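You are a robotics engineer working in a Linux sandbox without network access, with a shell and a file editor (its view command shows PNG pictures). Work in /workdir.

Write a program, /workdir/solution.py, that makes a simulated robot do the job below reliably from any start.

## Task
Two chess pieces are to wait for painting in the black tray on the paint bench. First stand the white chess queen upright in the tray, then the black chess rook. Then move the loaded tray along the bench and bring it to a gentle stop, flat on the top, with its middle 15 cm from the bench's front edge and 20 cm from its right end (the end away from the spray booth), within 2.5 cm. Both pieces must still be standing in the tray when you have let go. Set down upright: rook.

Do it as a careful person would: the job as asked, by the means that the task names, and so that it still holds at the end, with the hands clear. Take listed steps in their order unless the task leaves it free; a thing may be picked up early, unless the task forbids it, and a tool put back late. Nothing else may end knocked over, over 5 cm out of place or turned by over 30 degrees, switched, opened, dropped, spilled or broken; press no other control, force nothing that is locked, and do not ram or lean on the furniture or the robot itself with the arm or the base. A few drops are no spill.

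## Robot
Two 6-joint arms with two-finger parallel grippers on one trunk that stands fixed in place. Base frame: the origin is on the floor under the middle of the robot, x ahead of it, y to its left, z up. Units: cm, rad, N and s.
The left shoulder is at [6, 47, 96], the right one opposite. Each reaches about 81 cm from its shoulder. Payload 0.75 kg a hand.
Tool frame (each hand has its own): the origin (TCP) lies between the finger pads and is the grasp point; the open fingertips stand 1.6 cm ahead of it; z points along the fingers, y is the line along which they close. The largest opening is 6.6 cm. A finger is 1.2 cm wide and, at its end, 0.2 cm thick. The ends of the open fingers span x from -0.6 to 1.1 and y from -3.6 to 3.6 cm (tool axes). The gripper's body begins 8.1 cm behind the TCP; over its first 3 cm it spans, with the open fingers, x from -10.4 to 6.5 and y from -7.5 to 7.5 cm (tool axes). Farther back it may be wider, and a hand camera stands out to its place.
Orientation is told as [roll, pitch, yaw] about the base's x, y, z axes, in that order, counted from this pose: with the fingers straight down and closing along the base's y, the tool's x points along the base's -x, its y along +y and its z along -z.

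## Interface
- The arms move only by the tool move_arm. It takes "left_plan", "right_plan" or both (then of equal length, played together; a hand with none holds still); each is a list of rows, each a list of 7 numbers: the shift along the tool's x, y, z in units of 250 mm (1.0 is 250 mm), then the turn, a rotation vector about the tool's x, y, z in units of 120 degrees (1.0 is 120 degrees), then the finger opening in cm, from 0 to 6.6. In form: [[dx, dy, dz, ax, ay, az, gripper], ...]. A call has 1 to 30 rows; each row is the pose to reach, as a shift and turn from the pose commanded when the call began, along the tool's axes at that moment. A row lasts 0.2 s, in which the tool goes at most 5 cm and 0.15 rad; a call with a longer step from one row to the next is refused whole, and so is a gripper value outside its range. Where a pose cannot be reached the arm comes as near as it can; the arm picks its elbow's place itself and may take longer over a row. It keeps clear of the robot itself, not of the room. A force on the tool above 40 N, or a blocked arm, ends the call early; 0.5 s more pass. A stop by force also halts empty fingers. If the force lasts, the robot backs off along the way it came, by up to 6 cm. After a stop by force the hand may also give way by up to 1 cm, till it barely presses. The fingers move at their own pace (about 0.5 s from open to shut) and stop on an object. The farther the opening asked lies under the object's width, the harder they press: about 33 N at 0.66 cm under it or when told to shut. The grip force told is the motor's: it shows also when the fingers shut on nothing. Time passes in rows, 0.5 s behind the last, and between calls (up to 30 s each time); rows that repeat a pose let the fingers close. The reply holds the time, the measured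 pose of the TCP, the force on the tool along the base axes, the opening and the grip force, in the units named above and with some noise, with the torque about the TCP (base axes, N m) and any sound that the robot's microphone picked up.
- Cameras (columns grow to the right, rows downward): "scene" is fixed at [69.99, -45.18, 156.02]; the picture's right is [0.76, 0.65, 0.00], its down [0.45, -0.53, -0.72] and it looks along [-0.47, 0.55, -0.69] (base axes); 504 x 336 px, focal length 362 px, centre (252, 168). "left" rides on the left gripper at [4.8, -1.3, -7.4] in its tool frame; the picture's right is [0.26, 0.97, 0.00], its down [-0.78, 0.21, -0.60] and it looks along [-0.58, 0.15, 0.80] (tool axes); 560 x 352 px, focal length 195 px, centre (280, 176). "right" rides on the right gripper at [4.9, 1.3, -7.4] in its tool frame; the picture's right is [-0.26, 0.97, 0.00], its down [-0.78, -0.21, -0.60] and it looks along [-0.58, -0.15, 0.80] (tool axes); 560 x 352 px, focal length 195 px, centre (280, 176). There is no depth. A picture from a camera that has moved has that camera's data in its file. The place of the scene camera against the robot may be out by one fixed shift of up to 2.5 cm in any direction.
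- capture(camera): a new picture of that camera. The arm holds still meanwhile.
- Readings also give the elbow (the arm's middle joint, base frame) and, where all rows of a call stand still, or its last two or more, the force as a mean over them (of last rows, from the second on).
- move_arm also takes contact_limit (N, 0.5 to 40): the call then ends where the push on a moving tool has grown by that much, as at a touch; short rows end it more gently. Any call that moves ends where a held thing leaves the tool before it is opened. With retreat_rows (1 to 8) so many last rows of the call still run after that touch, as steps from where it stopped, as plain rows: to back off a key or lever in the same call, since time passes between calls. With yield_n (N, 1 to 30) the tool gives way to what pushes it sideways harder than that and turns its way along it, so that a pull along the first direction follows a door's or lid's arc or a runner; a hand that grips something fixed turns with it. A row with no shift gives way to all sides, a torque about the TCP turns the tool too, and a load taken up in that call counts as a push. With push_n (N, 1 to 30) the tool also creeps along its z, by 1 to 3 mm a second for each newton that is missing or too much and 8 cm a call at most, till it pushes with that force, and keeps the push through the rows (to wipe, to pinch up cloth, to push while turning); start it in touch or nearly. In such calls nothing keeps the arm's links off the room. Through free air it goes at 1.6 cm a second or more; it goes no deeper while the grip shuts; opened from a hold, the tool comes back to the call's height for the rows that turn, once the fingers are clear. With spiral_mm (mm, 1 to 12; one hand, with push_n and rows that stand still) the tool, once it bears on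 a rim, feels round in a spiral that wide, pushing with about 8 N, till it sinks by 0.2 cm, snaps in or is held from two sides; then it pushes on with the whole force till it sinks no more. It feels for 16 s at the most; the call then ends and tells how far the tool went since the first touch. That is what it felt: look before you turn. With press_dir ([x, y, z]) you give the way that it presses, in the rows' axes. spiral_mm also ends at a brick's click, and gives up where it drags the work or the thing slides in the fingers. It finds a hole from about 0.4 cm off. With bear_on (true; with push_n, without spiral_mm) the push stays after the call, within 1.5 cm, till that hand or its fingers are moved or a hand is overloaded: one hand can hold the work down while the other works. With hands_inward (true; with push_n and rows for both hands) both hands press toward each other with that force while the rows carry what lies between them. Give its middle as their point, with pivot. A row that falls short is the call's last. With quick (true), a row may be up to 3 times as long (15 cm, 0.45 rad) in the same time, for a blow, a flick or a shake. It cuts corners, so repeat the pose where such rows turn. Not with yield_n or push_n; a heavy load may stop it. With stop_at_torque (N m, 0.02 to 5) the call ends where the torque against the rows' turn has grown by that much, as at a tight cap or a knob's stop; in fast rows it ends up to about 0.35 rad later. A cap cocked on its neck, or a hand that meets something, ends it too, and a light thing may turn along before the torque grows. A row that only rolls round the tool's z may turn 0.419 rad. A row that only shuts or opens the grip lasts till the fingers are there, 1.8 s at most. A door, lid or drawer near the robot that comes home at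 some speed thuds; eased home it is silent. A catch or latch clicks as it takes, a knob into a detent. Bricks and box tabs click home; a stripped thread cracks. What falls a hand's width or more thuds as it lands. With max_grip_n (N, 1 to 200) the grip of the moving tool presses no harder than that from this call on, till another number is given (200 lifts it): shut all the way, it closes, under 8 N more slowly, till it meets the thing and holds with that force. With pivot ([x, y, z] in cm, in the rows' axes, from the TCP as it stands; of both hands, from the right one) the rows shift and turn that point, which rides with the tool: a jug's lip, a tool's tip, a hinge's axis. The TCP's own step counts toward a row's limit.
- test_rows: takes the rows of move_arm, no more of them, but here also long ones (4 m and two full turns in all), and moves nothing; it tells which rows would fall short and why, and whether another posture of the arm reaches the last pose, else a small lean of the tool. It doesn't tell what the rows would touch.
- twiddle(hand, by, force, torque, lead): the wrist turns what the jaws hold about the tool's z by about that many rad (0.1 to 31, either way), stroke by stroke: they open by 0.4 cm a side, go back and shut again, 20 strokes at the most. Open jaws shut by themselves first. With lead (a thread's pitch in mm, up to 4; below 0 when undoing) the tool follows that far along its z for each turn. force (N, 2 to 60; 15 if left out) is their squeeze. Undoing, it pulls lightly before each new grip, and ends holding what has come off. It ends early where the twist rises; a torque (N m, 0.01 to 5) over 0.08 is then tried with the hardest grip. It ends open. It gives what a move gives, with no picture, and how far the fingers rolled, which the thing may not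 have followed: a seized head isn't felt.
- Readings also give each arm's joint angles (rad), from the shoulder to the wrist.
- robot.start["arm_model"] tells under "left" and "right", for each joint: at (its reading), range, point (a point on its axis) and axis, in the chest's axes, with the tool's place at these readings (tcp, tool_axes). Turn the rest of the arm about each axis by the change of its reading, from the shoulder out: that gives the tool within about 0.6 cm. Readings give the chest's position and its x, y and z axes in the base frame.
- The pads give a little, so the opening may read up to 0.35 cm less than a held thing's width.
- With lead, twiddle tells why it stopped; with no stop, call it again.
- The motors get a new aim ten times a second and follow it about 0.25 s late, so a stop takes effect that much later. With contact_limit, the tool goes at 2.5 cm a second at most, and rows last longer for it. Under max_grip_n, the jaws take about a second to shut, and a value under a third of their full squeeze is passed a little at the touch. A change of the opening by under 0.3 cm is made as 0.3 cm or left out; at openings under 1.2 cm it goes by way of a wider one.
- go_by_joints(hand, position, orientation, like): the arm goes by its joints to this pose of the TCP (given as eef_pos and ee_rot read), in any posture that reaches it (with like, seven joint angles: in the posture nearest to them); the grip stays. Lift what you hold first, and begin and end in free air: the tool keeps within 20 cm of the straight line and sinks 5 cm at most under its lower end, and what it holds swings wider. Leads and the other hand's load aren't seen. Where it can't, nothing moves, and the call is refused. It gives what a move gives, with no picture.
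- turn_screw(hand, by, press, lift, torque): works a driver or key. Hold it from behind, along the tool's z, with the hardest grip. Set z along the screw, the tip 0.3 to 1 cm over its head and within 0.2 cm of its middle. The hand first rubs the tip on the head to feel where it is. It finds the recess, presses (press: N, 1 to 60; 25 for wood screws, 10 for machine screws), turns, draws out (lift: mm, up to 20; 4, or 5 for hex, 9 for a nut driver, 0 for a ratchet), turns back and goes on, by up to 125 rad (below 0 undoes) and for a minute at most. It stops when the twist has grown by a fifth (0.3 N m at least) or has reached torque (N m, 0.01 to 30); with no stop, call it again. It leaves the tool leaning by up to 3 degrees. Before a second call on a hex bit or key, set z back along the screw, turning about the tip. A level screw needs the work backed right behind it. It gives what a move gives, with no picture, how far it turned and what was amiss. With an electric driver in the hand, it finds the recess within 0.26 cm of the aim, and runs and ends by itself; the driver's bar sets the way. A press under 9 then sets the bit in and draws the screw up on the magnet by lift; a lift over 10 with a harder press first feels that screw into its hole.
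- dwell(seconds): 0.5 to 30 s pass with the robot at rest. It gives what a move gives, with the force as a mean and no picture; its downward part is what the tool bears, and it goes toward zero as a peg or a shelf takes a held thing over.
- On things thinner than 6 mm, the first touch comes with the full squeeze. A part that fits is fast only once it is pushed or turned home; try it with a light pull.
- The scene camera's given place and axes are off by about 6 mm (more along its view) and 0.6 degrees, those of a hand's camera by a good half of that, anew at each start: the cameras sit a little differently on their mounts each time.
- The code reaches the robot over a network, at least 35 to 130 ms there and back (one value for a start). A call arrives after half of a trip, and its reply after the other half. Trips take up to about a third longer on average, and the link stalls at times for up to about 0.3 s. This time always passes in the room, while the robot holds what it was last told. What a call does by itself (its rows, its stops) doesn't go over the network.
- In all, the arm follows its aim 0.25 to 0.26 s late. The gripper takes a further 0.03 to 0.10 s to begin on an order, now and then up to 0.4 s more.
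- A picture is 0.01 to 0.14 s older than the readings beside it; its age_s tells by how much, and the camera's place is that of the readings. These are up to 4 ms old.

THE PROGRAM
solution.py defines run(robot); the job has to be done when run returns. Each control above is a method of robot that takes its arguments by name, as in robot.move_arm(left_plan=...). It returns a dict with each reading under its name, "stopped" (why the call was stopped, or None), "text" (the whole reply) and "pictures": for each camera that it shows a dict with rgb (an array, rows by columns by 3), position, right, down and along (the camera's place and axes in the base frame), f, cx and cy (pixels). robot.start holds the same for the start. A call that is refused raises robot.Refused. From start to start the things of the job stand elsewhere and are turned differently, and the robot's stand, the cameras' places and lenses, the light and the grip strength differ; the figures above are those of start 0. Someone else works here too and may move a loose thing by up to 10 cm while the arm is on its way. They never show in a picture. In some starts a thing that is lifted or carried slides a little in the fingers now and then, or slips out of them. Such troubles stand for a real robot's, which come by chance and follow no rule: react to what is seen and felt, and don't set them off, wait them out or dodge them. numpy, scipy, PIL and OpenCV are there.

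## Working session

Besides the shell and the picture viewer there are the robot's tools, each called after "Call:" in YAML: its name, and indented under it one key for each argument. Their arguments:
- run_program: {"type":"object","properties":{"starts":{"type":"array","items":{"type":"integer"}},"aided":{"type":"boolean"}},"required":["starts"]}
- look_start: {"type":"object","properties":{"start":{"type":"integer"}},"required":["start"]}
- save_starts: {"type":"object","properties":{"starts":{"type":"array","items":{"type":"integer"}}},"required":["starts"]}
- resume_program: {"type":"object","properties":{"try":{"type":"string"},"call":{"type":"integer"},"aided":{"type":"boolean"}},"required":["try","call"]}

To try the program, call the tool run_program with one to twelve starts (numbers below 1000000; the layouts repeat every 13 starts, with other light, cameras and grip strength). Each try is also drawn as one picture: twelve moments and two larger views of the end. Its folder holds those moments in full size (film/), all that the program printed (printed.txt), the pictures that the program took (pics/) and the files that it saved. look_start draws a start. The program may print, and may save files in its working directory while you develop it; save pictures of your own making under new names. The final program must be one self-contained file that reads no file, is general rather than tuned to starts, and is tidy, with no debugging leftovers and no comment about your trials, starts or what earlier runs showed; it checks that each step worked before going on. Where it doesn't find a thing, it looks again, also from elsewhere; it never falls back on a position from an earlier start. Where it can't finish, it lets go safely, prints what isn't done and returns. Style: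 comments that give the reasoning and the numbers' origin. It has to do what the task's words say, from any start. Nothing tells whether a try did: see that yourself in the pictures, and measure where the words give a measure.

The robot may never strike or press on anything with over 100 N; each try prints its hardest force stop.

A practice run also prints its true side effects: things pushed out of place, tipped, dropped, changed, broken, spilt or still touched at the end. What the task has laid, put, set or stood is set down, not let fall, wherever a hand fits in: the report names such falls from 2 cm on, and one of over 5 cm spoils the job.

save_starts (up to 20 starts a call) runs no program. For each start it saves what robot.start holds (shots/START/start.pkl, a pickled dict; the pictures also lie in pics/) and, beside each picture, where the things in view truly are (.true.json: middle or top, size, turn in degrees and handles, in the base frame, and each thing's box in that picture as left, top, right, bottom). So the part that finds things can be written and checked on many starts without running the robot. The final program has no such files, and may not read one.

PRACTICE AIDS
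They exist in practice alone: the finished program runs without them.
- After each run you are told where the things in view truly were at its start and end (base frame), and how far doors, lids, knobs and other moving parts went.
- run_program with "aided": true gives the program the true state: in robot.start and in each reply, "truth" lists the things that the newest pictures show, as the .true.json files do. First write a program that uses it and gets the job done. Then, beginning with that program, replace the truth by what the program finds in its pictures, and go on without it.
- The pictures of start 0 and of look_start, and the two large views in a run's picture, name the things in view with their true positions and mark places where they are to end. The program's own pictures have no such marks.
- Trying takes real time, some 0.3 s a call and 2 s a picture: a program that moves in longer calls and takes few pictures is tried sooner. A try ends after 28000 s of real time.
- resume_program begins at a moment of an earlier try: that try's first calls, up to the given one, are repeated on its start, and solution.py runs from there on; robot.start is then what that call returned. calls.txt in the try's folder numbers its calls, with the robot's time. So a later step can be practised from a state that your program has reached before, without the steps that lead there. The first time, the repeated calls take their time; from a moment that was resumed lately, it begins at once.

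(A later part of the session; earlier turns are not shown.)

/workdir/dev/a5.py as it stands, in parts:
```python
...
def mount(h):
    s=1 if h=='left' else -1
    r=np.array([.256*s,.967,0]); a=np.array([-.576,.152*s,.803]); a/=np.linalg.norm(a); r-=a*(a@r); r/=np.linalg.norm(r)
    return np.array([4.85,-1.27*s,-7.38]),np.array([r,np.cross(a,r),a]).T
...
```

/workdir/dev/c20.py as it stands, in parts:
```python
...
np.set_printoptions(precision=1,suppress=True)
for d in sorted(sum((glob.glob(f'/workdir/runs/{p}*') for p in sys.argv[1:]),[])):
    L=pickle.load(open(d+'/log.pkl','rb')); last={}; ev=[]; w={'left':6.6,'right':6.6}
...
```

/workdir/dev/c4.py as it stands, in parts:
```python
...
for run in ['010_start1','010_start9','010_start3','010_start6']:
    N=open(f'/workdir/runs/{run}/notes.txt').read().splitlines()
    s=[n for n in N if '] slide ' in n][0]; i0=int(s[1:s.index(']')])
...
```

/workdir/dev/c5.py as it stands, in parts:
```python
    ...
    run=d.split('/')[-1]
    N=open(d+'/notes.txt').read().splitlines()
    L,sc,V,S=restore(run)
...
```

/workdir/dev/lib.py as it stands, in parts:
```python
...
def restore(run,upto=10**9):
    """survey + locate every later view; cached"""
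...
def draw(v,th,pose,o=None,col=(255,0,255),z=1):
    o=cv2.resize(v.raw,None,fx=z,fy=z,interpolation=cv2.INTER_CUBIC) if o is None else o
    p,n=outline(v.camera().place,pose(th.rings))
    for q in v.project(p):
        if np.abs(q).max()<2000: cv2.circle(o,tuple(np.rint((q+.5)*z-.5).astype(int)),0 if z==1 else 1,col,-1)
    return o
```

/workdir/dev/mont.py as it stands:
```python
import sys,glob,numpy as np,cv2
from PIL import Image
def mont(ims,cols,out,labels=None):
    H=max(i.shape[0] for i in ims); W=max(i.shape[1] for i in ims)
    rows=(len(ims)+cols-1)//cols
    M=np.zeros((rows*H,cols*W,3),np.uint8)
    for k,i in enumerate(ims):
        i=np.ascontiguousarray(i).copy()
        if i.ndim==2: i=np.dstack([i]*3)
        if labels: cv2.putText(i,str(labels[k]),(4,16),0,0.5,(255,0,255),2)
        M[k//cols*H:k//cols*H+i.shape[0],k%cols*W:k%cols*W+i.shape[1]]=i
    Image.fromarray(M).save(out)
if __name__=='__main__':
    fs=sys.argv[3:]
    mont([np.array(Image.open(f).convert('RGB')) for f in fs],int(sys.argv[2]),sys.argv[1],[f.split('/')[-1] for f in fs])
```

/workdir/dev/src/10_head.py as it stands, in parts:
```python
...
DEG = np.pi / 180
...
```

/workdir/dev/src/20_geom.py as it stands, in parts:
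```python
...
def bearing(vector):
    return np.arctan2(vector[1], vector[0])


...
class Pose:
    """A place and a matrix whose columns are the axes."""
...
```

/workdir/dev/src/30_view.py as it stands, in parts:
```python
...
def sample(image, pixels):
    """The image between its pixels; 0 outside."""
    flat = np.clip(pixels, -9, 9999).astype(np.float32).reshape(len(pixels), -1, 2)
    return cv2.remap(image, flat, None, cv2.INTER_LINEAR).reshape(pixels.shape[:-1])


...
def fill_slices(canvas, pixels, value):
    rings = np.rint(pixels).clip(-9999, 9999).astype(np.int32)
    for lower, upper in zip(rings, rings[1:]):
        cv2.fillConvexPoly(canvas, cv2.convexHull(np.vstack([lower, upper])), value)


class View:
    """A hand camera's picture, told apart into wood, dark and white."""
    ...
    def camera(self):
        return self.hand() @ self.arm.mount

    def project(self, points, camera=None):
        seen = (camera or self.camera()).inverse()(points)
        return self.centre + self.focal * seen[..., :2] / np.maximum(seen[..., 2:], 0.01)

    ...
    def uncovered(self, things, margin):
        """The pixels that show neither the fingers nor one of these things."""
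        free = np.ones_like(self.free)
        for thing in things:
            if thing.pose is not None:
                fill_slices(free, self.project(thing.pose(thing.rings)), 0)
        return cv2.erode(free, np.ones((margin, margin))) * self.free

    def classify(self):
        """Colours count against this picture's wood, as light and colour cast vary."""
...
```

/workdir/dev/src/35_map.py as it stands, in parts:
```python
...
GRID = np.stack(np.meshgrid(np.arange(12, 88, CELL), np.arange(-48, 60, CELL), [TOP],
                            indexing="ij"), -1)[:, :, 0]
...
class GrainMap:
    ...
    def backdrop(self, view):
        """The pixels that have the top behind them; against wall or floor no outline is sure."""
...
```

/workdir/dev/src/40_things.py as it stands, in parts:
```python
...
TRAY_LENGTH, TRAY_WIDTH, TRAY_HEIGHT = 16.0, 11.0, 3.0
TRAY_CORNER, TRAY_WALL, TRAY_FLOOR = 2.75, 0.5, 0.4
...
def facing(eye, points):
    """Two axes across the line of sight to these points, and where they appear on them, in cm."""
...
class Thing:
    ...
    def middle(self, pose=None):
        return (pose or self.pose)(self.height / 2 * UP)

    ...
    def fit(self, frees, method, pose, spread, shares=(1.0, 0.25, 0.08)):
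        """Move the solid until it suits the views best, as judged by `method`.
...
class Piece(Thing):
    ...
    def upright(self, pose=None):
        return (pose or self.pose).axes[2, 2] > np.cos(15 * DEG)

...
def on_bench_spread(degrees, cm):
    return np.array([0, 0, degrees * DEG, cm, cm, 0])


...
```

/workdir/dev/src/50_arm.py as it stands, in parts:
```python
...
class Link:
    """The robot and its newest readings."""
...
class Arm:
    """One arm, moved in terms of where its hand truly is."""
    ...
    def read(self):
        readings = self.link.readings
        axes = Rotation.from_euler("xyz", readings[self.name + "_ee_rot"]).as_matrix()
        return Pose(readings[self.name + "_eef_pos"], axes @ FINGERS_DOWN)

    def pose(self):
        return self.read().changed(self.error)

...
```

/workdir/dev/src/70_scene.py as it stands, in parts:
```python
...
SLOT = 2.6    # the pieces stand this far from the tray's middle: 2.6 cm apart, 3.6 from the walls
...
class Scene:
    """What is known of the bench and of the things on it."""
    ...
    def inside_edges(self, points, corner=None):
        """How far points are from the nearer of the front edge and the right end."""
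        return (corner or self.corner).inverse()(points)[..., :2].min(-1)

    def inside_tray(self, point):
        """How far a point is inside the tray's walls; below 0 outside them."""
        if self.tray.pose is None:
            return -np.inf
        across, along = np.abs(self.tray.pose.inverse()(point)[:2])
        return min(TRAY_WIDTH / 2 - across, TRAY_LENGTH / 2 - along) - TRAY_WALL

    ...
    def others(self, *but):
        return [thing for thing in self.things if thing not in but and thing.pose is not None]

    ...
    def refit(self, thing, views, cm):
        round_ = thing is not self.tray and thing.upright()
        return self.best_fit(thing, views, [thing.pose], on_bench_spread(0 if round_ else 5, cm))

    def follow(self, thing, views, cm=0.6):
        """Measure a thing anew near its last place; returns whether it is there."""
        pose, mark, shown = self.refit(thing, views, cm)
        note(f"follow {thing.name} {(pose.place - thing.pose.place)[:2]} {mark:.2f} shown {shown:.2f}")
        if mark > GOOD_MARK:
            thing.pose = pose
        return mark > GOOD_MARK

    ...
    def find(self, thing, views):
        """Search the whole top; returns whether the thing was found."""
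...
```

View /workdir/dev/m1.png

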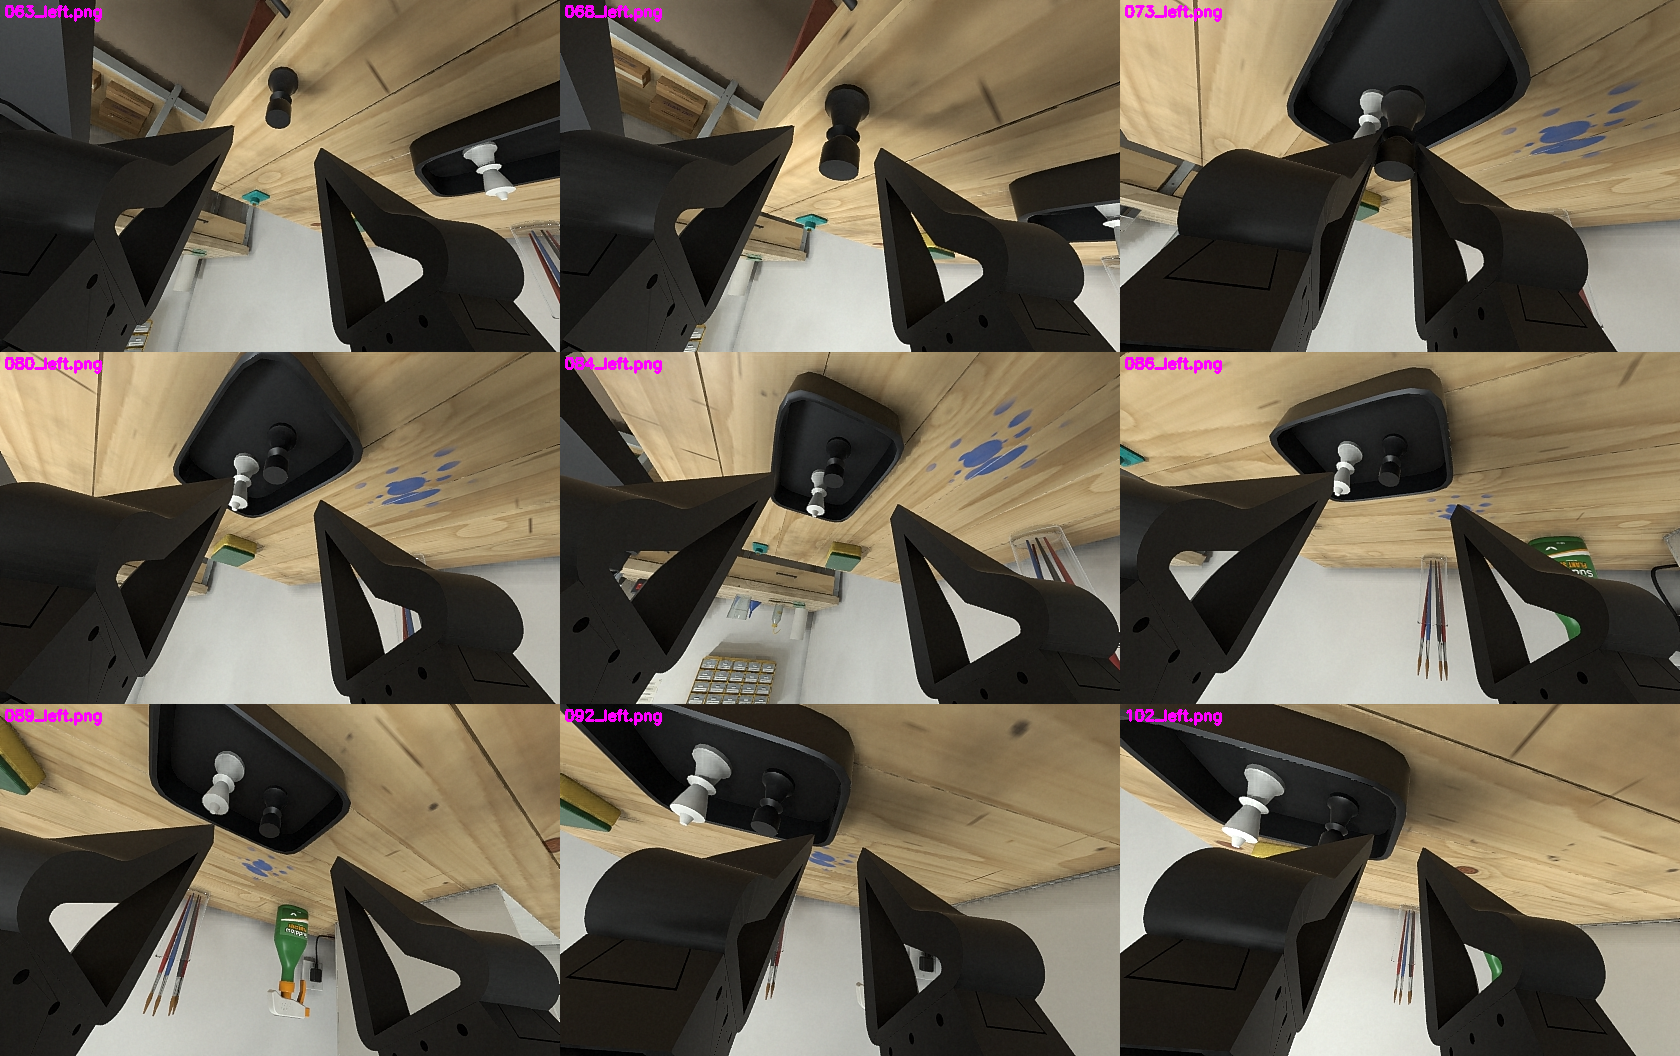

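```bash
cd /workdir/dev; cat > d1.py <<'E'
from lib import *
import lib; lib.note=lambda t:None
L,sc,V,S=restore('019_start47',104)
print(list(V))
ids=[i for i in V if i>=62]
sc.tray.pose=Pose([49.7,-5.3,90],np.eye(3)); sc.queen.pose=Pose([49.5,-7.9,90.4]); sc.rook.pose=Pose([50.3,-2.2,90.4])
vs=[V[i] for i in ids if 84<=i<=90]
print([v.index for v in vs])
print(sc.find(sc.tray,vs),sc.tray.pose.place,bearing(sc.tray.pose.axes[:,0])/DEG)
sc.follow(sc.queen,vs)
ims=[]
for i in ids:
    if i<80: continue
    v=V[i]; o=cv2.resize(np.clip(v.raw.astype(float)*2.2,0,255).astype('u1'),None,fx=2,fy=2,interpolation=cv2.INTER_CUBIC)
    draw(v,sc.rook,sc.rook.pose,o,z=2); draw(v,sc.tray,sc.tray.pose,o,(0,255,0),z=2); draw(v,sc.queen,sc.queen.pose,o,(255,0,0),z=2)
    c=(v.project(sc.tray.middle())*2).astype(int); o=np.pad(o,((400,400),(400,400),(0,0)))[c[1]+400-170:c[1]+400+230,c[0]+400-260:c[0]+400+260]
    ims.append(o)
    print(i,v.error[:3]/DEG,v.error[3:],sc.refit(sc.rook,[v],0.3)[0].place,sc.refit(sc.rook,[v],0.3)[1:])
mont(ims,3,'m1.png',[str(i) for i in ids if i>=80])
E
python d1.py
```

```text
[8, 10, 12, 14, 17, 19, 21, 23, 27, 29, 34, 40, 43, 45, 47, 50, 54, 58, 64, 67, 69, 71, 74, 82, 86, 88, 90, 93, 95, 97, 100, 102, 104]
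[86, 88, 90]
True [49.82 -5.36 90.  ] 2.880247920602872
82 [0.69 0.01 1.25] [ 0.26 -0.02 -0.27] [50.49 -2.21 90.4 ] (np.float64(0.44049604754697574), np.float64(0.5334840416908264))
86 [-2.76 -1.27  6.24] [-0.21  0.14 -0.16] [50.21 -1.96 90.4 ] (np.float64(0.3722492500140175), np.float64(0.5878638029098511))
88 [-1.9  -3.52  5.72] [-0.16  0.15 -0.04] [50.73 -2.68 90.4 ] (np.float64(0.4889231440359443), np.float64(0.657325029373169))
90 [-0.5  -4.78  4.47] [-0.07 -0.09 -0.38] [48.58 -1.7  90.4 ] (np.float64(0.4429319774199142), np.float64(0.3046681880950928))
93 [-2.58 -1.52  6.12] [-0.21  0.14 -0.12] [49.83 -1.48 90.4 ] (np.float64(0.47314805040133184), np.float64(0.6667221188545227))
95 [-1.76 -3.54  5.7 ] [-0.14  0.15 -0.09] [50.8  -3.43 90.4 ] (np.float64(0.4444462865691202), np.float64(0.7034528255462646))
97 [-0.41 -4.74  4.41] [-0.07  0.05 -0.34] [50.64 -2.14 90.4 ] (np.float64(0.30473651574152616), np.float64(0.16713541746139526))
100 [-2.67 -1.41  6.15] [-0.19  0.17 -0.12] [50.29 -2.09 90.4 ] (np.float64(0.49245200904385933), np.float64(0.6136156916618347))
102 [-1.85 -3.51  5.75] [-0.14  0.14 -0.07] [50.42 -2.37 90.4 ] (np.float64(0.38710994512955627), np.float64(0.6798074841499329))
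104 [-0.48 -4.76  4.48] [-0.04 -0.03 -0.39] [49.6  -1.49 90.4 ] (np.float64(0.2717168831401122), np.float64(0.08934013545513153))
```

View /workdir/dev/m1.png

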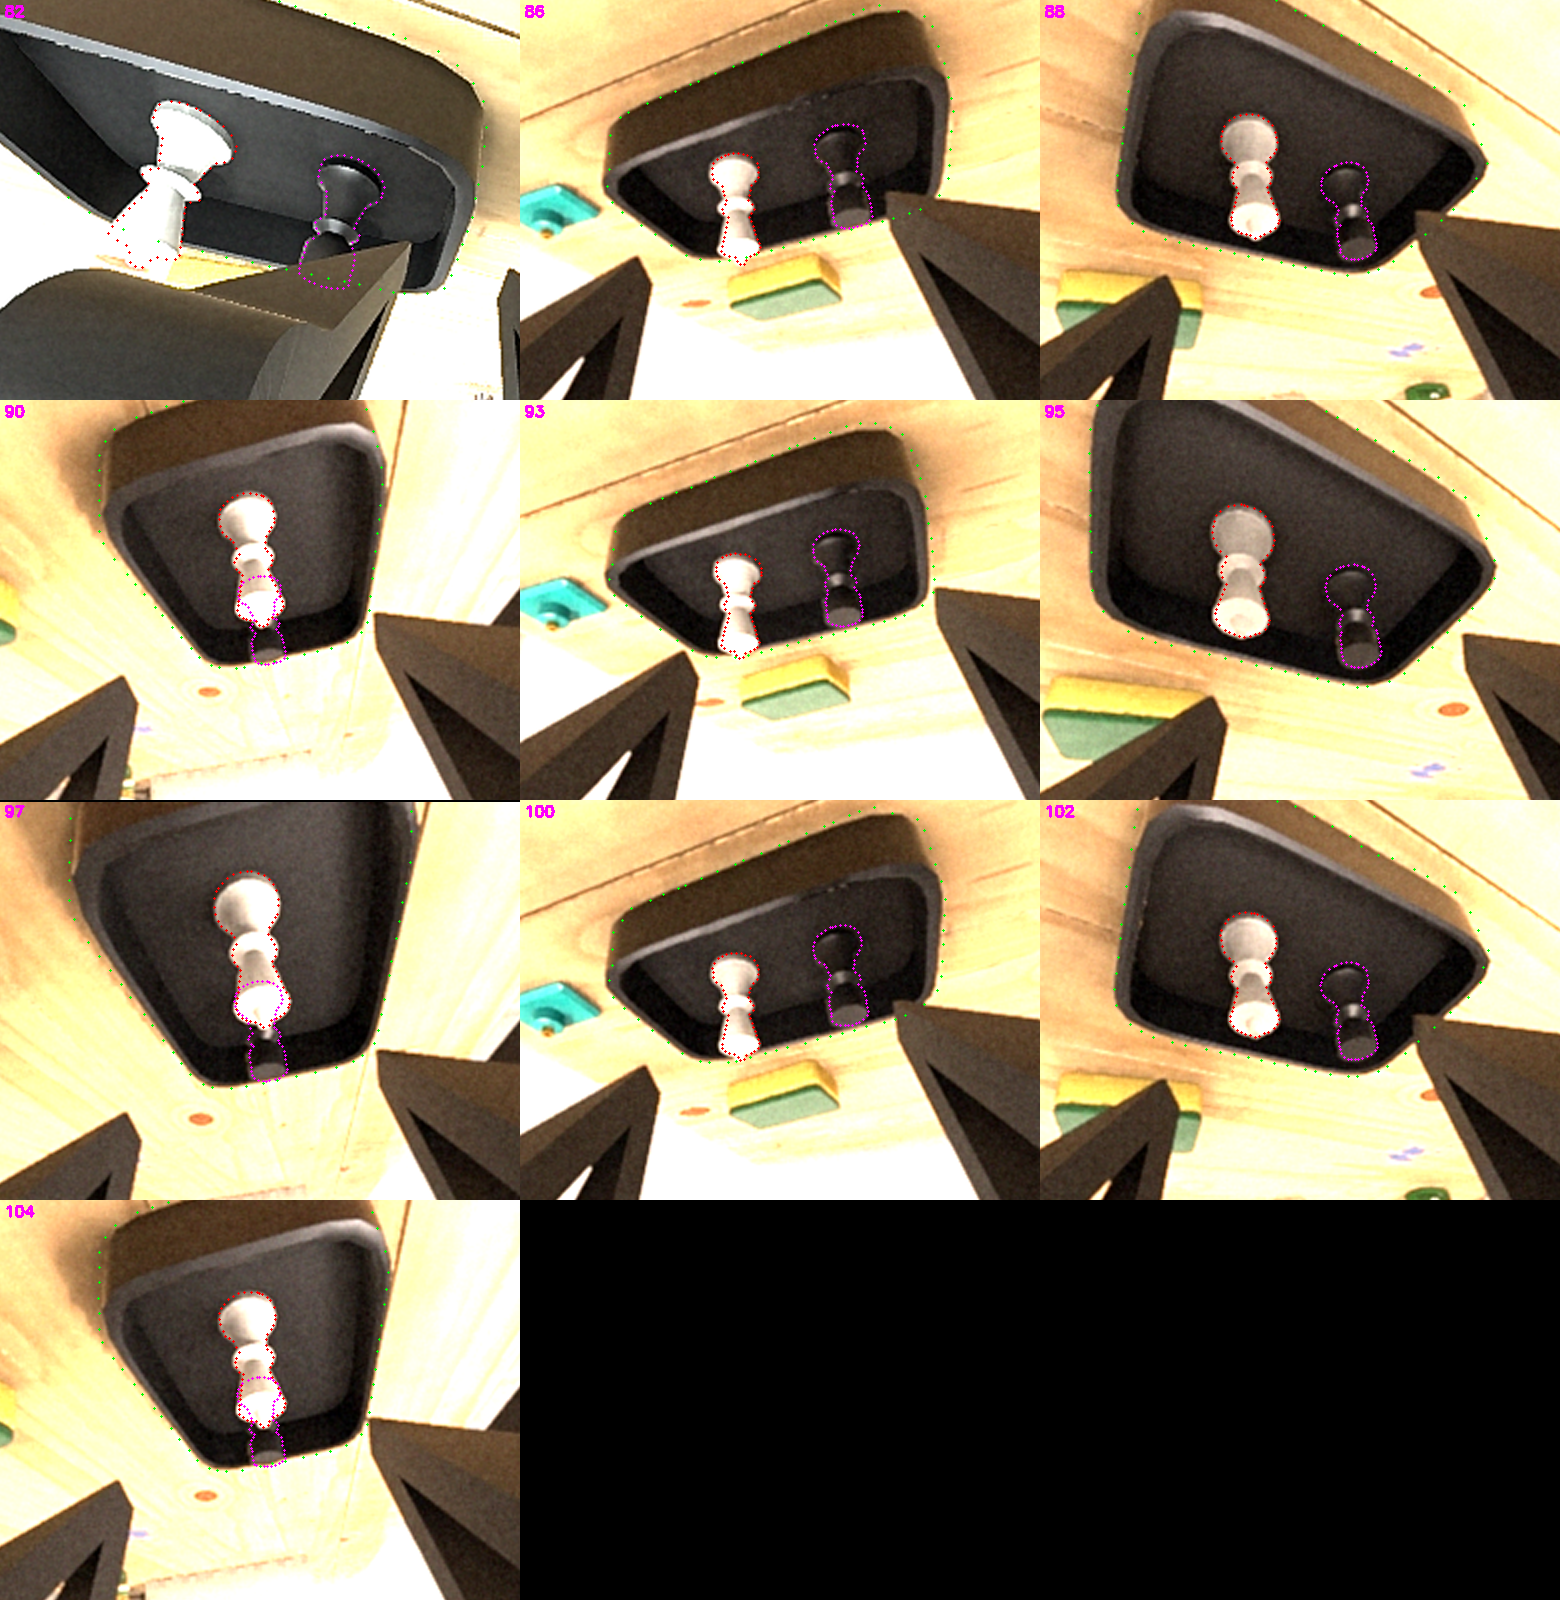

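```bash
cd /workdir/dev; ls ../runs | tr '\n' ' '; cat > d2.py <<'E'
# dataset of inspection triples
from lib import *
import lib; lib.note=lambda t:None
import re,os
def one(run):
    out=f'/tmp/ds_{run}.pkl'
    if os.path.exists(out): return
    notes=open(f'/workdir/runs/{run}/notes.txt').read()
    idx=sorted({int(m.group(1)) for m in re.finditer(r'\[(\d+)\] follow tray',notes)})[:4]
    if not idx: return
    try: L,sc,V,S=restore(run,max(idx))
    except Exception as e: print(run,'fail',e); return
    D=[]
    for i in idx:
        ids=[j for j in V if j<=i][-3:]; vs=[V[j] for j in ids]
        if len({v.arm for v in vs})>1: continue
        for t in sc.things: t.pose=None
        if not sc.find(sc.tray,vs): print(run,i,'no tray'); continue
        sc.find(sc.queen,vs)
        T={}
        for v in vs: T.update(v.truth)
        D.append(dict(run=run,i=i,ids=ids,tray=(sc.tray.pose.place,sc.tray.pose.axes),queen=sc.queen.pose and (sc.queen.pose.place,sc.queen.pose.axes),T=T,
             err=[v.error for v in vs],mount=(vs[0].arm.mount.place,vs[0].arm.mount.axes),pics=[L[j][2]['pictures'] for j in ids],width=[v.width for v in vs],arm=vs[0].arm.name,start={k:L[0][2][k] for k in L[0][2]},corner=(sc.corner.place,sc.corner.axes)))
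    pickle.dump(D,open(out,'wb')); print(run,len(D),flush=True)
runs=[os.path.basename(d) for p in ('015','016','017','019') for d in sorted(glob.glob(f'/workdir/runs/{p}*')) if os.path.exists(d+'/notes.txt')]
k=int(sys.argv[1])
for r in runs[k::2]: one(r)
E
(OMP_NUM_THREADS=1 python d2.py 0 > /tmp/d2a.txt 2>&1 & OMP_NUM_THREADS=1 python d2.py 1 > /tmp/d2b.txt 2>&1; wait); cat /tmp/d2a.txt /tmp/d2b.txt | tr '\n' ';'
```

```text
002_start0 003_start10 007_start0 007_start25 007_start4 007_start45 007_start62 007_start8 008_start10 009_start0 009_start4 010_start1 010_start11 010_start12 010_start13 010_start2 010_start3 010_start4 010_start5 010_start6 010_start7 010_start8 010_start9 011_start14 011_start15 011_start16 011_start17 011_start18 011_start19 011_start20 011_start21 011_start22 011_start23 011_start24 011_start25 012_start17 013_start17 013_start26 013_start28 013_start33 014_start26 014_start33 015_start27 015_start29 015_start30 015_start31 015_start32 015_start34 015_start35 015_start36 016_start1001 016_start10019 016_start11021 016_start12023 016_start2003 016_start3005 016_start4007 016_start5009 016_start6011 016_start7013 016_start8015 016_start9017 017_start12023 017_start39 017_start42 017_start44 017_start45 017_start47 018_start3005 019_start37 019_start38 019_start40 019_start41 019_start43 019_start46 019_start47 019_start48 019_start49 019_start50 019_start51 019_start52 
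Still running in the background as job /tmp/bash_jobs.1000/3657ec2fb98a (pid 6090).
```

```bash
cd /workdir/dev; python ev2.py 019; python c20.py 019; grep -n "trouble" ../runs/019_start46/notes.txt
```

```text
019_start37 92 [76]  rook slid [ 0.8  0.3 -0.4]
019_start38 142 [74]  rook [38.3  0.2 92.3]->[38.5  6.1 92.3] hand 8 t170.7; [75]  rook [38.5  6.1 92.3]->[38.6  8.8 92.3] hand 9 t172.7
019_start40 119 
019_start41 98 
019_start43 144 
019_start46 193 [72]  rook [33.7  0.4 92.3]->[30.3 -5.1 92.3] hand 8 t170.3; [103]  rook slid [-0.1  0.2 -0.4]; [104]  rook slid [-0.2  0.8 -0.3]
019_start47 437 
019_start48 96 
019_start49 97 
019_start50 112 
019_start51 121 
019_start52 99 
019_start40 [102]slide r[0.  0.5]
019_start41 [82]slide q[-0.5  0.1] [82]slide r[-0.3  0.4]
019_start46 [125]slide r[0.2 0.4]
019_start47 [77]slide r[0.2 0.7]
019_start48 [79]slide q[-0.4 -0.2]
019_start49 [80]slide q[ 0.7 -0.5] [80]slide r[0.6 0.5]
019_start50 [77]slide q[ 0.9 -0.1] [77]slide r[0.4 0.2]
019_start52 [83]slide r[0.3 0.3]
45:[74] trouble Trouble('the rook is not where it was')
91:[142] trouble Trouble('the rook is not where it was')
```

```bash
cd /workdir/dev; sed -n 20,125p ../runs/019_start46/notes.txt; grep -n -v glance ../runs/019_start37/notes.txt | tail -22; cat /tmp/d2a.txt /tmp/d2b.txt | tr '\n' ';'
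```

```text
[35] touch [ 0.06 -0.03 -0.43] F [1.16, -0.7, 8.54] w 1.67
[36] touch [ 0.04 -0.02 -0.01] F [0.97, -0.16, 8.79] w 1.67
[36] down at [0.06 0.09 0.02]
[46] follow tray [0.07 0.08] 0.60 shown 2.20
[46] follow queen [-0.21  0.09] 0.84 shown 3.00
[46] way 0.0 cost 7.50
[46] way 2.0 cost 0.01
[46] plan rook right lean 25 head 45 strain 0.07 tilt 0.0
[50] follow rook [0.04 0.03] 0.65 shown 1.00
[53] look right agree 17 d [ 0.31 -0.09 -0.13] [-0.02 -0.09  0.03]
[53] follow rook [-0.12 -0.1 ] 0.61 shown 1.00
[53] at pick [ 0.31 -0.06  0.12] F [-13.0, -8.7, -2.0]
[54] grip 1.67
[54] put lean 26 head 60 strain 0.01 at [34.  0. 90.]
[57] glance queen [0. 0.] 0.00 shown 0.00
[59] touch [ 0.14  0.1  -0.27] F [0.27, 1.27, 7.81] w 1.59
[60] touch [0. 0. 0.] F [0.38, 1.89, 8.2] w 1.59
[60] down at [-0.05  0.25  0.36]
[70] follow rook [0.04 0.06] 0.77 shown 3.00
[70] way 0.0 cost 0.44
[70] plan rook left lean 25 head -60 strain 0.01 tilt 0.0
[74] look left agree 68 d [-0.42  0.29  0.7 ] [-0.17  0.27  0.56]
[74] glance tray [0. 0.] 0.00 shown 0.00
[74] glance queen [0. 0.] 0.00 shown 0.00
[74] follow rook [0.43 1.49] 0.02 shown 1.00
[74] trouble Trouble('the rook is not where it was')
[78] look left agree 226 d [ 0.16 -0.29 -0.94] [ 0.05 -0.29 -0.45]
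[93] follow tray [-0.08 -0.03] 0.71 shown 2.48
[93] follow queen [-0.06 -0.06] 0.85 shown 2.42
[93] follow rook [ 0.26 -0.62] 0.02 shown 3.89
[93]   hypothesis 0 [30.69 -5.13 92.3 ] 0.84 shown 1.85
[93] find rook [30.69 -5.13 92.3 ] axis [0. 0. 1.] 0.84 shown 1.85
[93] way 0.0 cost 0.45
[93] plan rook left lean 25 head -60 strain 0.06 tilt 0.0
[97] glance tray [0. 0.] 0.00 shown 0.00
[97] glance queen [0. 0.] 0.00 shown 0.00
[97] follow rook [-0.05  0.02] 0.71 shown 1.00
[99] look left agree 18 d [0.12 0.23 0.14] [0.02 0.02 0.11]
[99] glance tray [0. 0.] 0.00 shown 0.00
[99] glance queen [0. 0.] 0.00 shown 0.00
[99] follow rook [-0.03  0.02] 0.75 shown 1.00
[99] at pick [0.13 0.16 0.02] F [2.8, -3.9, 5.4]
[100] grip 1.79
[100] put lean 24 head -45 strain 0.37 at [40.11 36.44 90.4 ]
[106] look left agree 37 d [ 1.53 -2.79  1.08] [ 0.65  0.1  -0.16]
[106] glance tray [-0.08 -0.16] 0.57 shown 0.36
[106] glance queen [0.04 0.03] 0.80 shown 0.76
[108] touch [ 0.12 -0.04 -0.19] F [-0.01, -0.96, 7.66] w 1.63
[109] touch [ 0.01 -0.01  0.  ] F [0.85, -0.83, 8.71] w 1.63
[109] down at [ 0.06 -0.08  0.34]
[119] follow tray [-0.15 -0.11] 0.52 shown 2.32
[119] follow queen [0.04 0.08] 0.83 shown 2.83
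[119] follow rook [-0.    0.13] 0.62 shown 2.91
[119] slide left way [ -0.22 -33.67   0.  ] cost 1.48 lean 35 head -3 at [-0.32  7.68  3.02]
[122] look left agree 32 d [ 0.93 -0.95  0.84] [0.21 0.06 0.57]
[122] glance tray [-0.15 -0.01] 0.61 shown 0.40
[122] glance queen [ 0.13 -0.14] 0.84 shown 1.00
[122] glance rook [ 0.08 -0.01] 0.72 shown 0.67
[124] grip 0.6
[124] at pinch [ 0.14  0.08 -0.07]
[125] slid [-0.12  0.34 -0.47] F [-6.6, 16.1, 2.5] w 0.6
[126] touch [ 0.06 -0.17  0.  ] F [-3.99, 10.56, 7.61] w 0.6
[129] look left agree 29 d [-0.62  2.75 -1.11] [-0.69  0.1  -0.56]
[134] look left agree 61 d [-1.09 -1.96  1.54] [0.54 0.16 0.59]
[138] follow tray [-1.23 -0.54] 0.58 shown 2.02
[138] follow queen [-1.74 -0.27] 0.77 shown 3.00
[138] follow rook [-1.11 -0.03] 0.78 shown 2.71
[138] slide right way [1.29 0.37 0.  ] cost 1.52 lean 25 head 85 at [ 5.28 -0.94  3.05]
[142] glance tray [-0.07 -0.85] 0.56 shown 0.41
[142] glance queen [-0.07  0.16] 0.79 shown 1.00
[142] glance rook [ 0.98 -1.59] 0.53 shown 0.68
[142] trouble Trouble('the rook is not where it was')
[170] follow tray [-0.01  0.01] 0.62 shown 7.17
[170] follow queen [-0.01  0.02] 0.81 shown 7.09
[170] follow rook [ 0.07 -0.01] 0.78 shown 4.24
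[170] slide right way [1.31 0.35 0.  ] cost 1.51 lean 25 head 85 at [ 5.28 -0.94  3.05]
[174] glance tray [ 0.   -0.51] 0.53 shown 0.42
[174] glance queen [-0.05  0.14] 0.79 shown 1.00
[174] glance rook [ 0.04 -0.04] 0.69 shown 0.54
[176] grip 0.39
[176] at pinch [0.13 0.16 0.01]
[177] slid [-0.31 -0.02  0.01] F [-21.8, -18.6, 0.8] w 0.39
[178] touch [ 0.29  0.13 -0.08] F [-4.82, -3.53, 6.26] w 0.39
[189] follow tray [ 0.3 -0. ] 0.68 shown 2.39
[189] follow queen [ 0.15 -0.05] 0.92 shown 3.00
[189] follow rook [ 0.01 -0.17] 0.75 shown 2.11
36:[51] at pick [-0.01 -0.07 -0.13] F [-11.9, 18.7, 0.5]
37:[52] grip 1.63
38:[52] put lean 45 head -60 strain 0.39 at [57.25 15.93 90.4 ]
39:[56] look left agree 73 d [-1.76 -0.39 -0.84] [-0.1  -0.51  0.47]
42:[58] touch [ 0.03 -0.07 -0.3 ] F [3.57, -0.66, 7.0] w 1.54
43:[59] touch [ 0.02 -0.07 -0.01] F [3.46, -0.33, 8.15] w 1.54
44:[59] down at [0.11 0.06 0.14]
45:[68] look left agree 88 d [1.15 0.46 1.22] [-0.05  0.32 -0.53]
46:[70] follow tray [ 0.04 -0.11] 0.65 shown 2.43
47:[70] follow queen [-0.02 -0.01] 0.85 shown 2.26
48:[70] follow rook [-0.09  0.23] 0.77 shown 2.33
49:[70] slide left way [-13.14 -18.69   0.  ] cost 2.31 lean 35 head -1 at [-0.66  7.66  3.02]
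53:[75] grip 0.6
54:[75] at pinch [ 0.35  0.03 -0.12]
55:[76] slid [ 0.03  0.25 -0.15] F [-8.8, 19.6, 0.2] w 0.64
56:[77] touch [ 0.18 -0.22 -0.03] F [-2.33, 6.73, 6.55] w 0.62
57:[84] look right agree 96 d [ 1.12 -0.45  0.85] [-0.54  0.89  0.35]
58:[86] look right agree 132 d [-1.64  1.05 -0.1 ] [-0.06 -0.26 -0.88]
59:[88] look right agree 98 d [-1.12  1.7  -0.02] [-0.42  0.05 -0.81]
60:[88] follow tray [0.55 0.21] 0.66 shown 2.44
61:[88] follow queen [1.1  0.16] 0.91 shown 3.00
62:[88] follow rook [0.65 0.21] 0.79 shown 1.95
015_start27 4;015_start30 3;015_start32 3;015_start35 70 no tray;015_start35 3;016_start1001 3;016_start11021 3;016_start2003 3;016_start4007 3;016_start6011 3;016_start8015 4;017_start12023 4;017_start42 4;017_start45 53 no tray;017_start45 71 no tray;017_start45 89 no tray;017_start45 107 no tray;017_start45 0;019_start37 3;019_start40 3;019_start43 3;019_start47 4;019_start49 3;015_start29 3;015_start31 72 no tray;015_start31 3;015_start34 4;015_start36 3;016_start10019 3;016_start3005 3;016_start5009 4;016_start7013 3;016_start9017 3;017_start39 4;017_start44 76 no tray;017_start44 101 no tray;017_start44 2;017_start47 4;019_start38 96 no tray;019_start38 3;019_start41 3;019_start46 93 no tray;019_start46 3;019_start48 3;019_start50 4;
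```

```bash
cd /workdir/dev; sleep 45; cat /tmp/bash_jobs.1000/3657ec2fb98a/rc; ls /tmp/ds_*.pkl | wc -l
cat > d3.py <<'E'
from lib import *
import lib; lib.note=lambda t:None
def load():
    for f in sorted(glob.glob('/tmp/ds_*.pkl')):
        for d in pickle.load(open(f,'rb')):
            class R:
                start=d['start']
            link=Link(R); arms=[Arm(link,n) for n in('left','right')]; arm=arms[d['arm']=='right']; arm.mount=Pose(*d['mount'])
            sc=Scene(arms); sc.corner=Pose(*d['corner']); sc.map.on_top=sc.inside_edges(GRID)>0.75
            vs=[]
            for p,e,w in zip(d['pics'],d['err'],d['width']):
                v=View(p[arm.name],arm); v.error=e; v.width=w; v.raw=p[arm.name]['rgb']; v.classify(); v.backdrop=sc.map.backdrop(v); vs.append(v)
            sc.tray.pose=Pose(*d['tray']); sc.queen.pose=d['queen'] and Pose(*d['queen'])
            T=d['T']; rk=T.get('printed rook'); vat=T.get('resin vat'); q=T.get('printed queen')
            off=(sc.queen.middle()-q['centre']) if q and sc.queen.pose else sc.tray.middle()-vat['centre']
            true=None
            if rk:
                c=np.array(rk['centre'])+off*[1,1,0]
                if sc.inside_tray(c)>0: true=(c,rk.get('tilt',0))
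            yield d,sc,vs,true
if __name__=='__main__':
    for d,sc,vs,true in load():
        print(d['run'],d['i'],d['arm'],true, sc.queen.pose is not None)
E
python d3.py | awk '{print}' | head -120
```

```text
0
37
015_start27 47 left None True
015_start27 71 right None True
015_start27 121 left (array([48.84, 21.49, 92.7 ]), 0) True
015_start27 141 right (array([43.93, -2.29, 92.7 ]), 0) True
015_start29 51 left None True
015_start29 79 left (array([48.4 , 12.32, 92.7 ]), 0) True
015_start29 97 right (array([44.76, -2.69, 92.7 ]), 0) True
015_start30 70 left None True
015_start30 122 left (array([49.62, 15.37, 92.7 ]), 0) True
015_start30 140 right (array([49.48, -6.09, 92.7 ]), 0) True
015_start31 45 left None True
015_start31 100 left (array([38.9 , 21.14, 92.7 ]), 0) True
015_start31 119 left (array([39.5 ,  3.27, 92.7 ]), 0) True
015_start32 48 left None True
015_start32 74 left (array([36.08, 35.25, 92.7 ]), 0) True
015_start32 94 left (array([38.53,  3.  , 92.7 ]), 0) True
015_start34 46 right None True
015_start34 72 left None True
015_start34 96 left (array([55.55, 16.24, 92.7 ]), 0) True
015_start34 115 right (array([50.05, -2.68, 92.7 ]), 0) True
015_start35 48 left None True
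015_start35 98 left (array([35.24, 20.28, 92.7 ]), 0) True
015_start35 118 right (array([38.89, -2.21, 92.7 ]), 0) True
015_start36 47 left None True
015_start36 73 left (array([50.98, 18.44, 92.7 ]), 0) True
015_start36 94 right (array([39.81, -3.37, 92.7 ]), 0) True
016_start1001 46 left None True
016_start1001 71 left (array([46.55, 15.6 , 92.7 ]), 0) True
016_start1001 90 right (array([40.58, -1.3 , 92.7 ]), 0) True
016_start10019 47 left None True
016_start10019 71 left (array([34.96, 20.  , 92.7 ]), 0) True
016_start10019 89 right (array([38.93, -2.8 , 92.7 ]), 0) True
016_start11021 47 left None True
016_start11021 71 left (array([50.88, 18.72, 92.7 ]), 0) True
016_start11021 92 right (array([39.78, -3.16, 92.7 ]), 0) True
016_start2003 47 left None True
016_start2003 97 left (array([48.82, 21.5 , 92.7 ]), 0) True
016_start2003 116 right (array([44.14, -2.21, 92.7 ]), 0) True
016_start3005 47 left None True
016_start3005 74 left (array([34.14, 25.74, 92.7 ]), 0) True
016_start3005 94 right (array([38.87, -6.52, 92.7 ]), 0) True
016_start4007 47 left None True
016_start4007 74 left (array([48.52, 12.27, 92.7 ]), 0) True
016_start4007 92 right (array([44.94, -2.87, 92.7 ]), 0) True
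016_start5009 71 left None True
016_start5009 96 right None True
016_start5009 149 left (array([50.29, 14.89, 92.7 ]), 0) True
016_start5009 168 right (array([50.02, -6.59, 92.7 ]), 0) True
016_start6011 47 left None True
016_start6011 71 left (array([38.45, 21.05, 92.7 ]), 0) True
016_start6011 91 left (array([39.57,  3.03, 92.7 ]), 0) True
016_start7013 49 left None True
016_start7013 72 left (array([36.34, 35.29, 92.7 ]), 0) True
016_start7013 93 left (array([38.74,  3.2 , 92.7 ]), 0) True
016_start8015 46 left None True
016_start8015 96 left (array([40.22, 36.51, 92.7 ]), 0) True
016_start8015 116 left (array([39.35,  2.65, 92.7 ]), 0) True
016_start8015 134 left (array([40.17,  3.37, 92.7 ]), 0) True
016_start9017 47 left None True
016_start9017 69 left (array([55.75, 16.05, 92.7 ]), 0) True
016_start9017 88 right (array([49.64, -2.73, 92.7 ]), 0) True
017_start12023 55 right None True
017_start12023 80 left None True
017_start12023 103 right None True
017_start12023 126 left (array([57.19, 16.02, 92.7 ]), 0) True
017_start39 54 right None True
017_start39 72 right None True
017_start39 90 right None True
017_start39 108 right None True
017_start42 47 left None True
017_start42 79 right None True
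017_start42 104 left (array([48.63, 12.35, 92.7 ]), 0) True
017_start42 126 right (array([45.17, -2.62, 92.7 ]), 0) True
017_start44 46 left None True
017_start44 149 left (array([38.55, 21.34, 92.7 ]), 0) True
017_start47 41 right None True
017_start47 59 right None True
017_start47 77 right None True
017_start47 95 right None True
019_start37 46 left None True
019_start37 70 left (array([57.14, 16.1 , 92.7 ]), 0) True
019_start37 88 right (array([44.92, -2.21, 92.7 ]), 0) True
019_start38 48 left None True
019_start38 120 left (array([40.76, 23.14, 92.7 ]), 0) True
019_start38 139 left (array([44.39,  2.34, 92.7 ]), 0) True
019_start40 46 left None True
019_start40 95 left (array([49.02, 21.24, 92.7 ]), 0) True
019_start40 115 right (array([44.78, -1.82, 92.7 ]), 0) True
019_start41 47 left None True
019_start41 75 left (array([34.47, 25.49, 92.7 ]), 0) True
019_start41 94 right (array([39.4 , -7.28, 92.7 ]), 0) True
019_start43 70 left None True
019_start43 122 left (array([50.01, 15.14, 92.7 ]), 0) True
019_start43 140 right (array([49.68, -6.3 , 92.7 ]), 0) True
019_start46 46 left None True
019_start46 119 left (array([40.17, 36.59, 92.7 ]), 0) True
019_start46 138 left (array([38.75,  2.92, 92.7 ]), 0) True
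019_start47 47 left None True
019_start47 71 left (array([55.8 , 16.03, 92.7 ]), 0) True
019_start47 90 right (array([50.46, -2.22, 92.7 ]), 0) True
019_start47 152 right (array([50.48, -2.26, 92.7 ]), 0) True
019_start48 49 left None True
019_start48 73 left (array([34.83, 19.85, 92.7 ]), 0) True
019_start48 92 right (array([38.28, -2.89, 92.7 ]), 0) True
019_start49 48 left None True
019_start49 73 left (array([50.86, 18.54, 92.7 ]), 0) True
019_start49 93 right (array([40.98, -2.35, 92.7 ]), 0) True
019_start50 46 left None True
019_start50 71 left (array([57.41, 15.92, 92.7 ]), 0) True
019_start50 89 right (array([45.45, -2.23, 92.7 ]), 0) True
019_start50 108 right (array([44.87, -2.4 , 92.7 ]), 0) True
019_start51 49 left None True
019_start51 98 left (array([40.78, 23.15, 92.7 ]), 0) True
019_start51 118 left (array([44.36,  2.01, 92.7 ]), 0) True
019_start52 49 left None True
019_start52 76 left (array([46.15, 15.26, 92.7 ]), 0) True
019_start52 95 right (array([40.58, -2.23, 92.7 ]), 0) True
```

```bash
cd /workdir/dev; cat > d4.py <<'E'
from d3 import *
def masks(tray,view,gap=0.4):
    inset = 1 - 2 * (TRAY_WALL + gap) / np.array([TRAY_WIDTH, TRAY_LENGTH, np.inf])
    m = np.zeros((2, *view.free.shape), np.uint8)
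    for mask, ring in zip(m, tray.rings[[1, -1]] * inset):
        fill_slices(mask, view.project(tray.pose([ring, ring])), 1)
    return m.min(0), m[1]
def make(kind,W=(0.36,0.44,0.78,-0.43),wall=-0.7):
  def by_shading(self, view, pose, blur):
    eye, skin, cell = view.camera().place, pose(self.skin), 0.12 + blur / 2
    across, flat = facing(eye, skin)
    cells = np.rint(flat / cell).astype(int).clip(-30, 30) + 35
    nearest = np.full((71, 71), -1)
    order = np.argsort(-np.linalg.norm(skin - eye, axis=1))
    nearest[tuple(cells[order].T)] = order
    on = nearest[nearest >= 0]
    around = cv2.dilate(np.uint8(nearest >= 0), np.ones((5, 5))) > (nearest >= 0)
    probes = np.vstack([skin[on], skin.mean(0) + (np.argwhere(around) - 35) * cell @ across])
    normals, back = self.normals[on] @ pose.axes.T, np.cross(*across)
    back *= np.sign(back[2])
    squarely = (normals @ back).clip(0)
    mirrored = 2 * squarely * normals[:, 2] - back[2]
    due0 = W[0] * normals[:, 2].clip(0) + W[1] * mirrored + W[2] * (1 - squarely) ** 2 + W[3]
    due0 = np.r_[due0, np.zeros(around.sum())]
    out=np.r_[np.zeros(len(on)),np.ones(around.sum())]
    def judge(pixels, free):
        f=sample(free,pixels); due=due0
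        if kind=='A': seen=(f-1).clip(0)
        elif kind=='B': seen=(f-out).clip(0,1)
        elif kind=='C': seen=f.clip(0,1); due=due0+wall*out*(2-f).clip(0,1)
        one, other = (values - (values * seen).sum(1, keepdims=True)
                      / (seen.sum(1, keepdims=True) + 1e-6)
                      for values in (sample(view.cues["shade"], pixels), due))
        powers = ((one ** 2 + 0.1 ** 2) * seen).sum(1) * (other ** 2 * seen).sum(1)
        shown = seen.mean(1)
        return 1.35 * (one * other * seen).sum(1) / np.sqrt(powers + 1e-6) * shown, shown
    return probes, judge
  return by_shading
def frees(sc,vs,gap):
    F={}
    for v in vs:
        fl,op=masks(sc.tray,v,gap); F[v]=v.uncovered(sc.others(sc.rook,sc.tray),5)*(fl+op)
    return F
if __name__=='__main__':
  k=int(sys.argv[1]); rng=np.random.default_rng(1); out=[]
  for n,(d,sc,vs,true) in enumerate(load()):
    if n%2!=k or sc.inside_tray(sc.queen.middle())<0 or not sc.queen.upright() or d['i']==152: continue
    if true: p=np.r_[true[0][:2]+rng.normal(size=2)*0.4,90.4]
    else:
        P=sc.tray.pose([[0,-SLOT,.4],[0,SLOT,.4]]); p=max(P,key=lambda q:np.linalg.norm(q-sc.queen.pose.place))
    row=[]
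    for kind,gap in (('A',.4),('B',.4),('C',.1)):
        m=partial(make(kind),sc.rook)
        pose,mark,shown=sc.rook.fit(frees(sc,vs,gap),m,Pose(p),on_bench_spread(0,0.6))
        row+=[mark,shown,np.linalg.norm(pose.place[:2]-true[0][:2]) if true else 0]
    out.append((d['run'],d['i'],bool(true),row))
  pickle.dump(out,open(f'/tmp/d4_{k}.pkl','wb'))
E
cat > d5.py <<'E'
import pickle,numpy as np
np.set_printoptions(linewidth=200,suppress=True,precision=2)
o=pickle.load(open('/tmp/d4_0.pkl','rb'))+pickle.load(open('/tmp/d4_1.pkl','rb'))
P=np.array([r[3] for r in o if r[2]]); N=np.array([r[3] for r in o if not r[2]])
for k in range(P.shape[1]//3):
    print(k,'pos',np.sort(P[:,3*k])[:6],np.median(P[:,3*k]),'err',np.sort(P[:,3*k+2])[-4:],'neg',np.sort(N[:,3*k])[-6:],np.median(N[:,3*k]))
for r in sorted([r for r in o if r[2]],key=lambda r:r[3][0])[:6]: print(r[:2],np.array(r[3]))
E
(OMP_NUM_THREADS=1 python d4.py 0 & OMP_NUM_THREADS=1 python d4.py 1; wait); python d5.py
```

```text
0 pos [0.33 0.43 0.49 0.57 0.6  0.62] 0.7393052290907116 err [0.16 0.16 0.17 0.18] neg [0.25 0.26 0.29 0.3  0.38 0.43] 0.04340478325594301
1 pos [0.6  0.62 0.63 0.65 0.67 0.68] 0.7694646888705203 err [0.14 0.15 0.17 0.17] neg [0.43 0.45 0.47 0.54 0.63 0.67] 0.1430105224891689
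2 pos [0.61 0.62 0.64 0.65 0.66 0.67] 0.8252218718436443 err [0.15 0.15 0.19 0.19] neg [0.44 0.52 0.59 0.63 0.69 0.73] 0.2947725039899709
('019_start47', 90) [0.33 1.31 0.18 0.7  1.96 0.15 0.78 2.34 0.15]
('016_start9017', 88) [0.43 1.43 0.08 0.75 1.99 0.08 0.79 2.33 0.05]
('015_start34', 115) [0.49 1.48 0.09 0.79 2.04 0.11 0.81 2.4  0.1 ]
('016_start1001', 90) [0.57 2.07 0.06 0.74 2.5  0.07 0.89 2.83 0.06]
('015_start36', 73) [0.6  2.76 0.09 0.6  2.77 0.09 0.67 2.89 0.11]
('019_start46', 119) [0.62 2.9  0.1  0.62 2.9  0.1  0.61 2.96 0.09]
```

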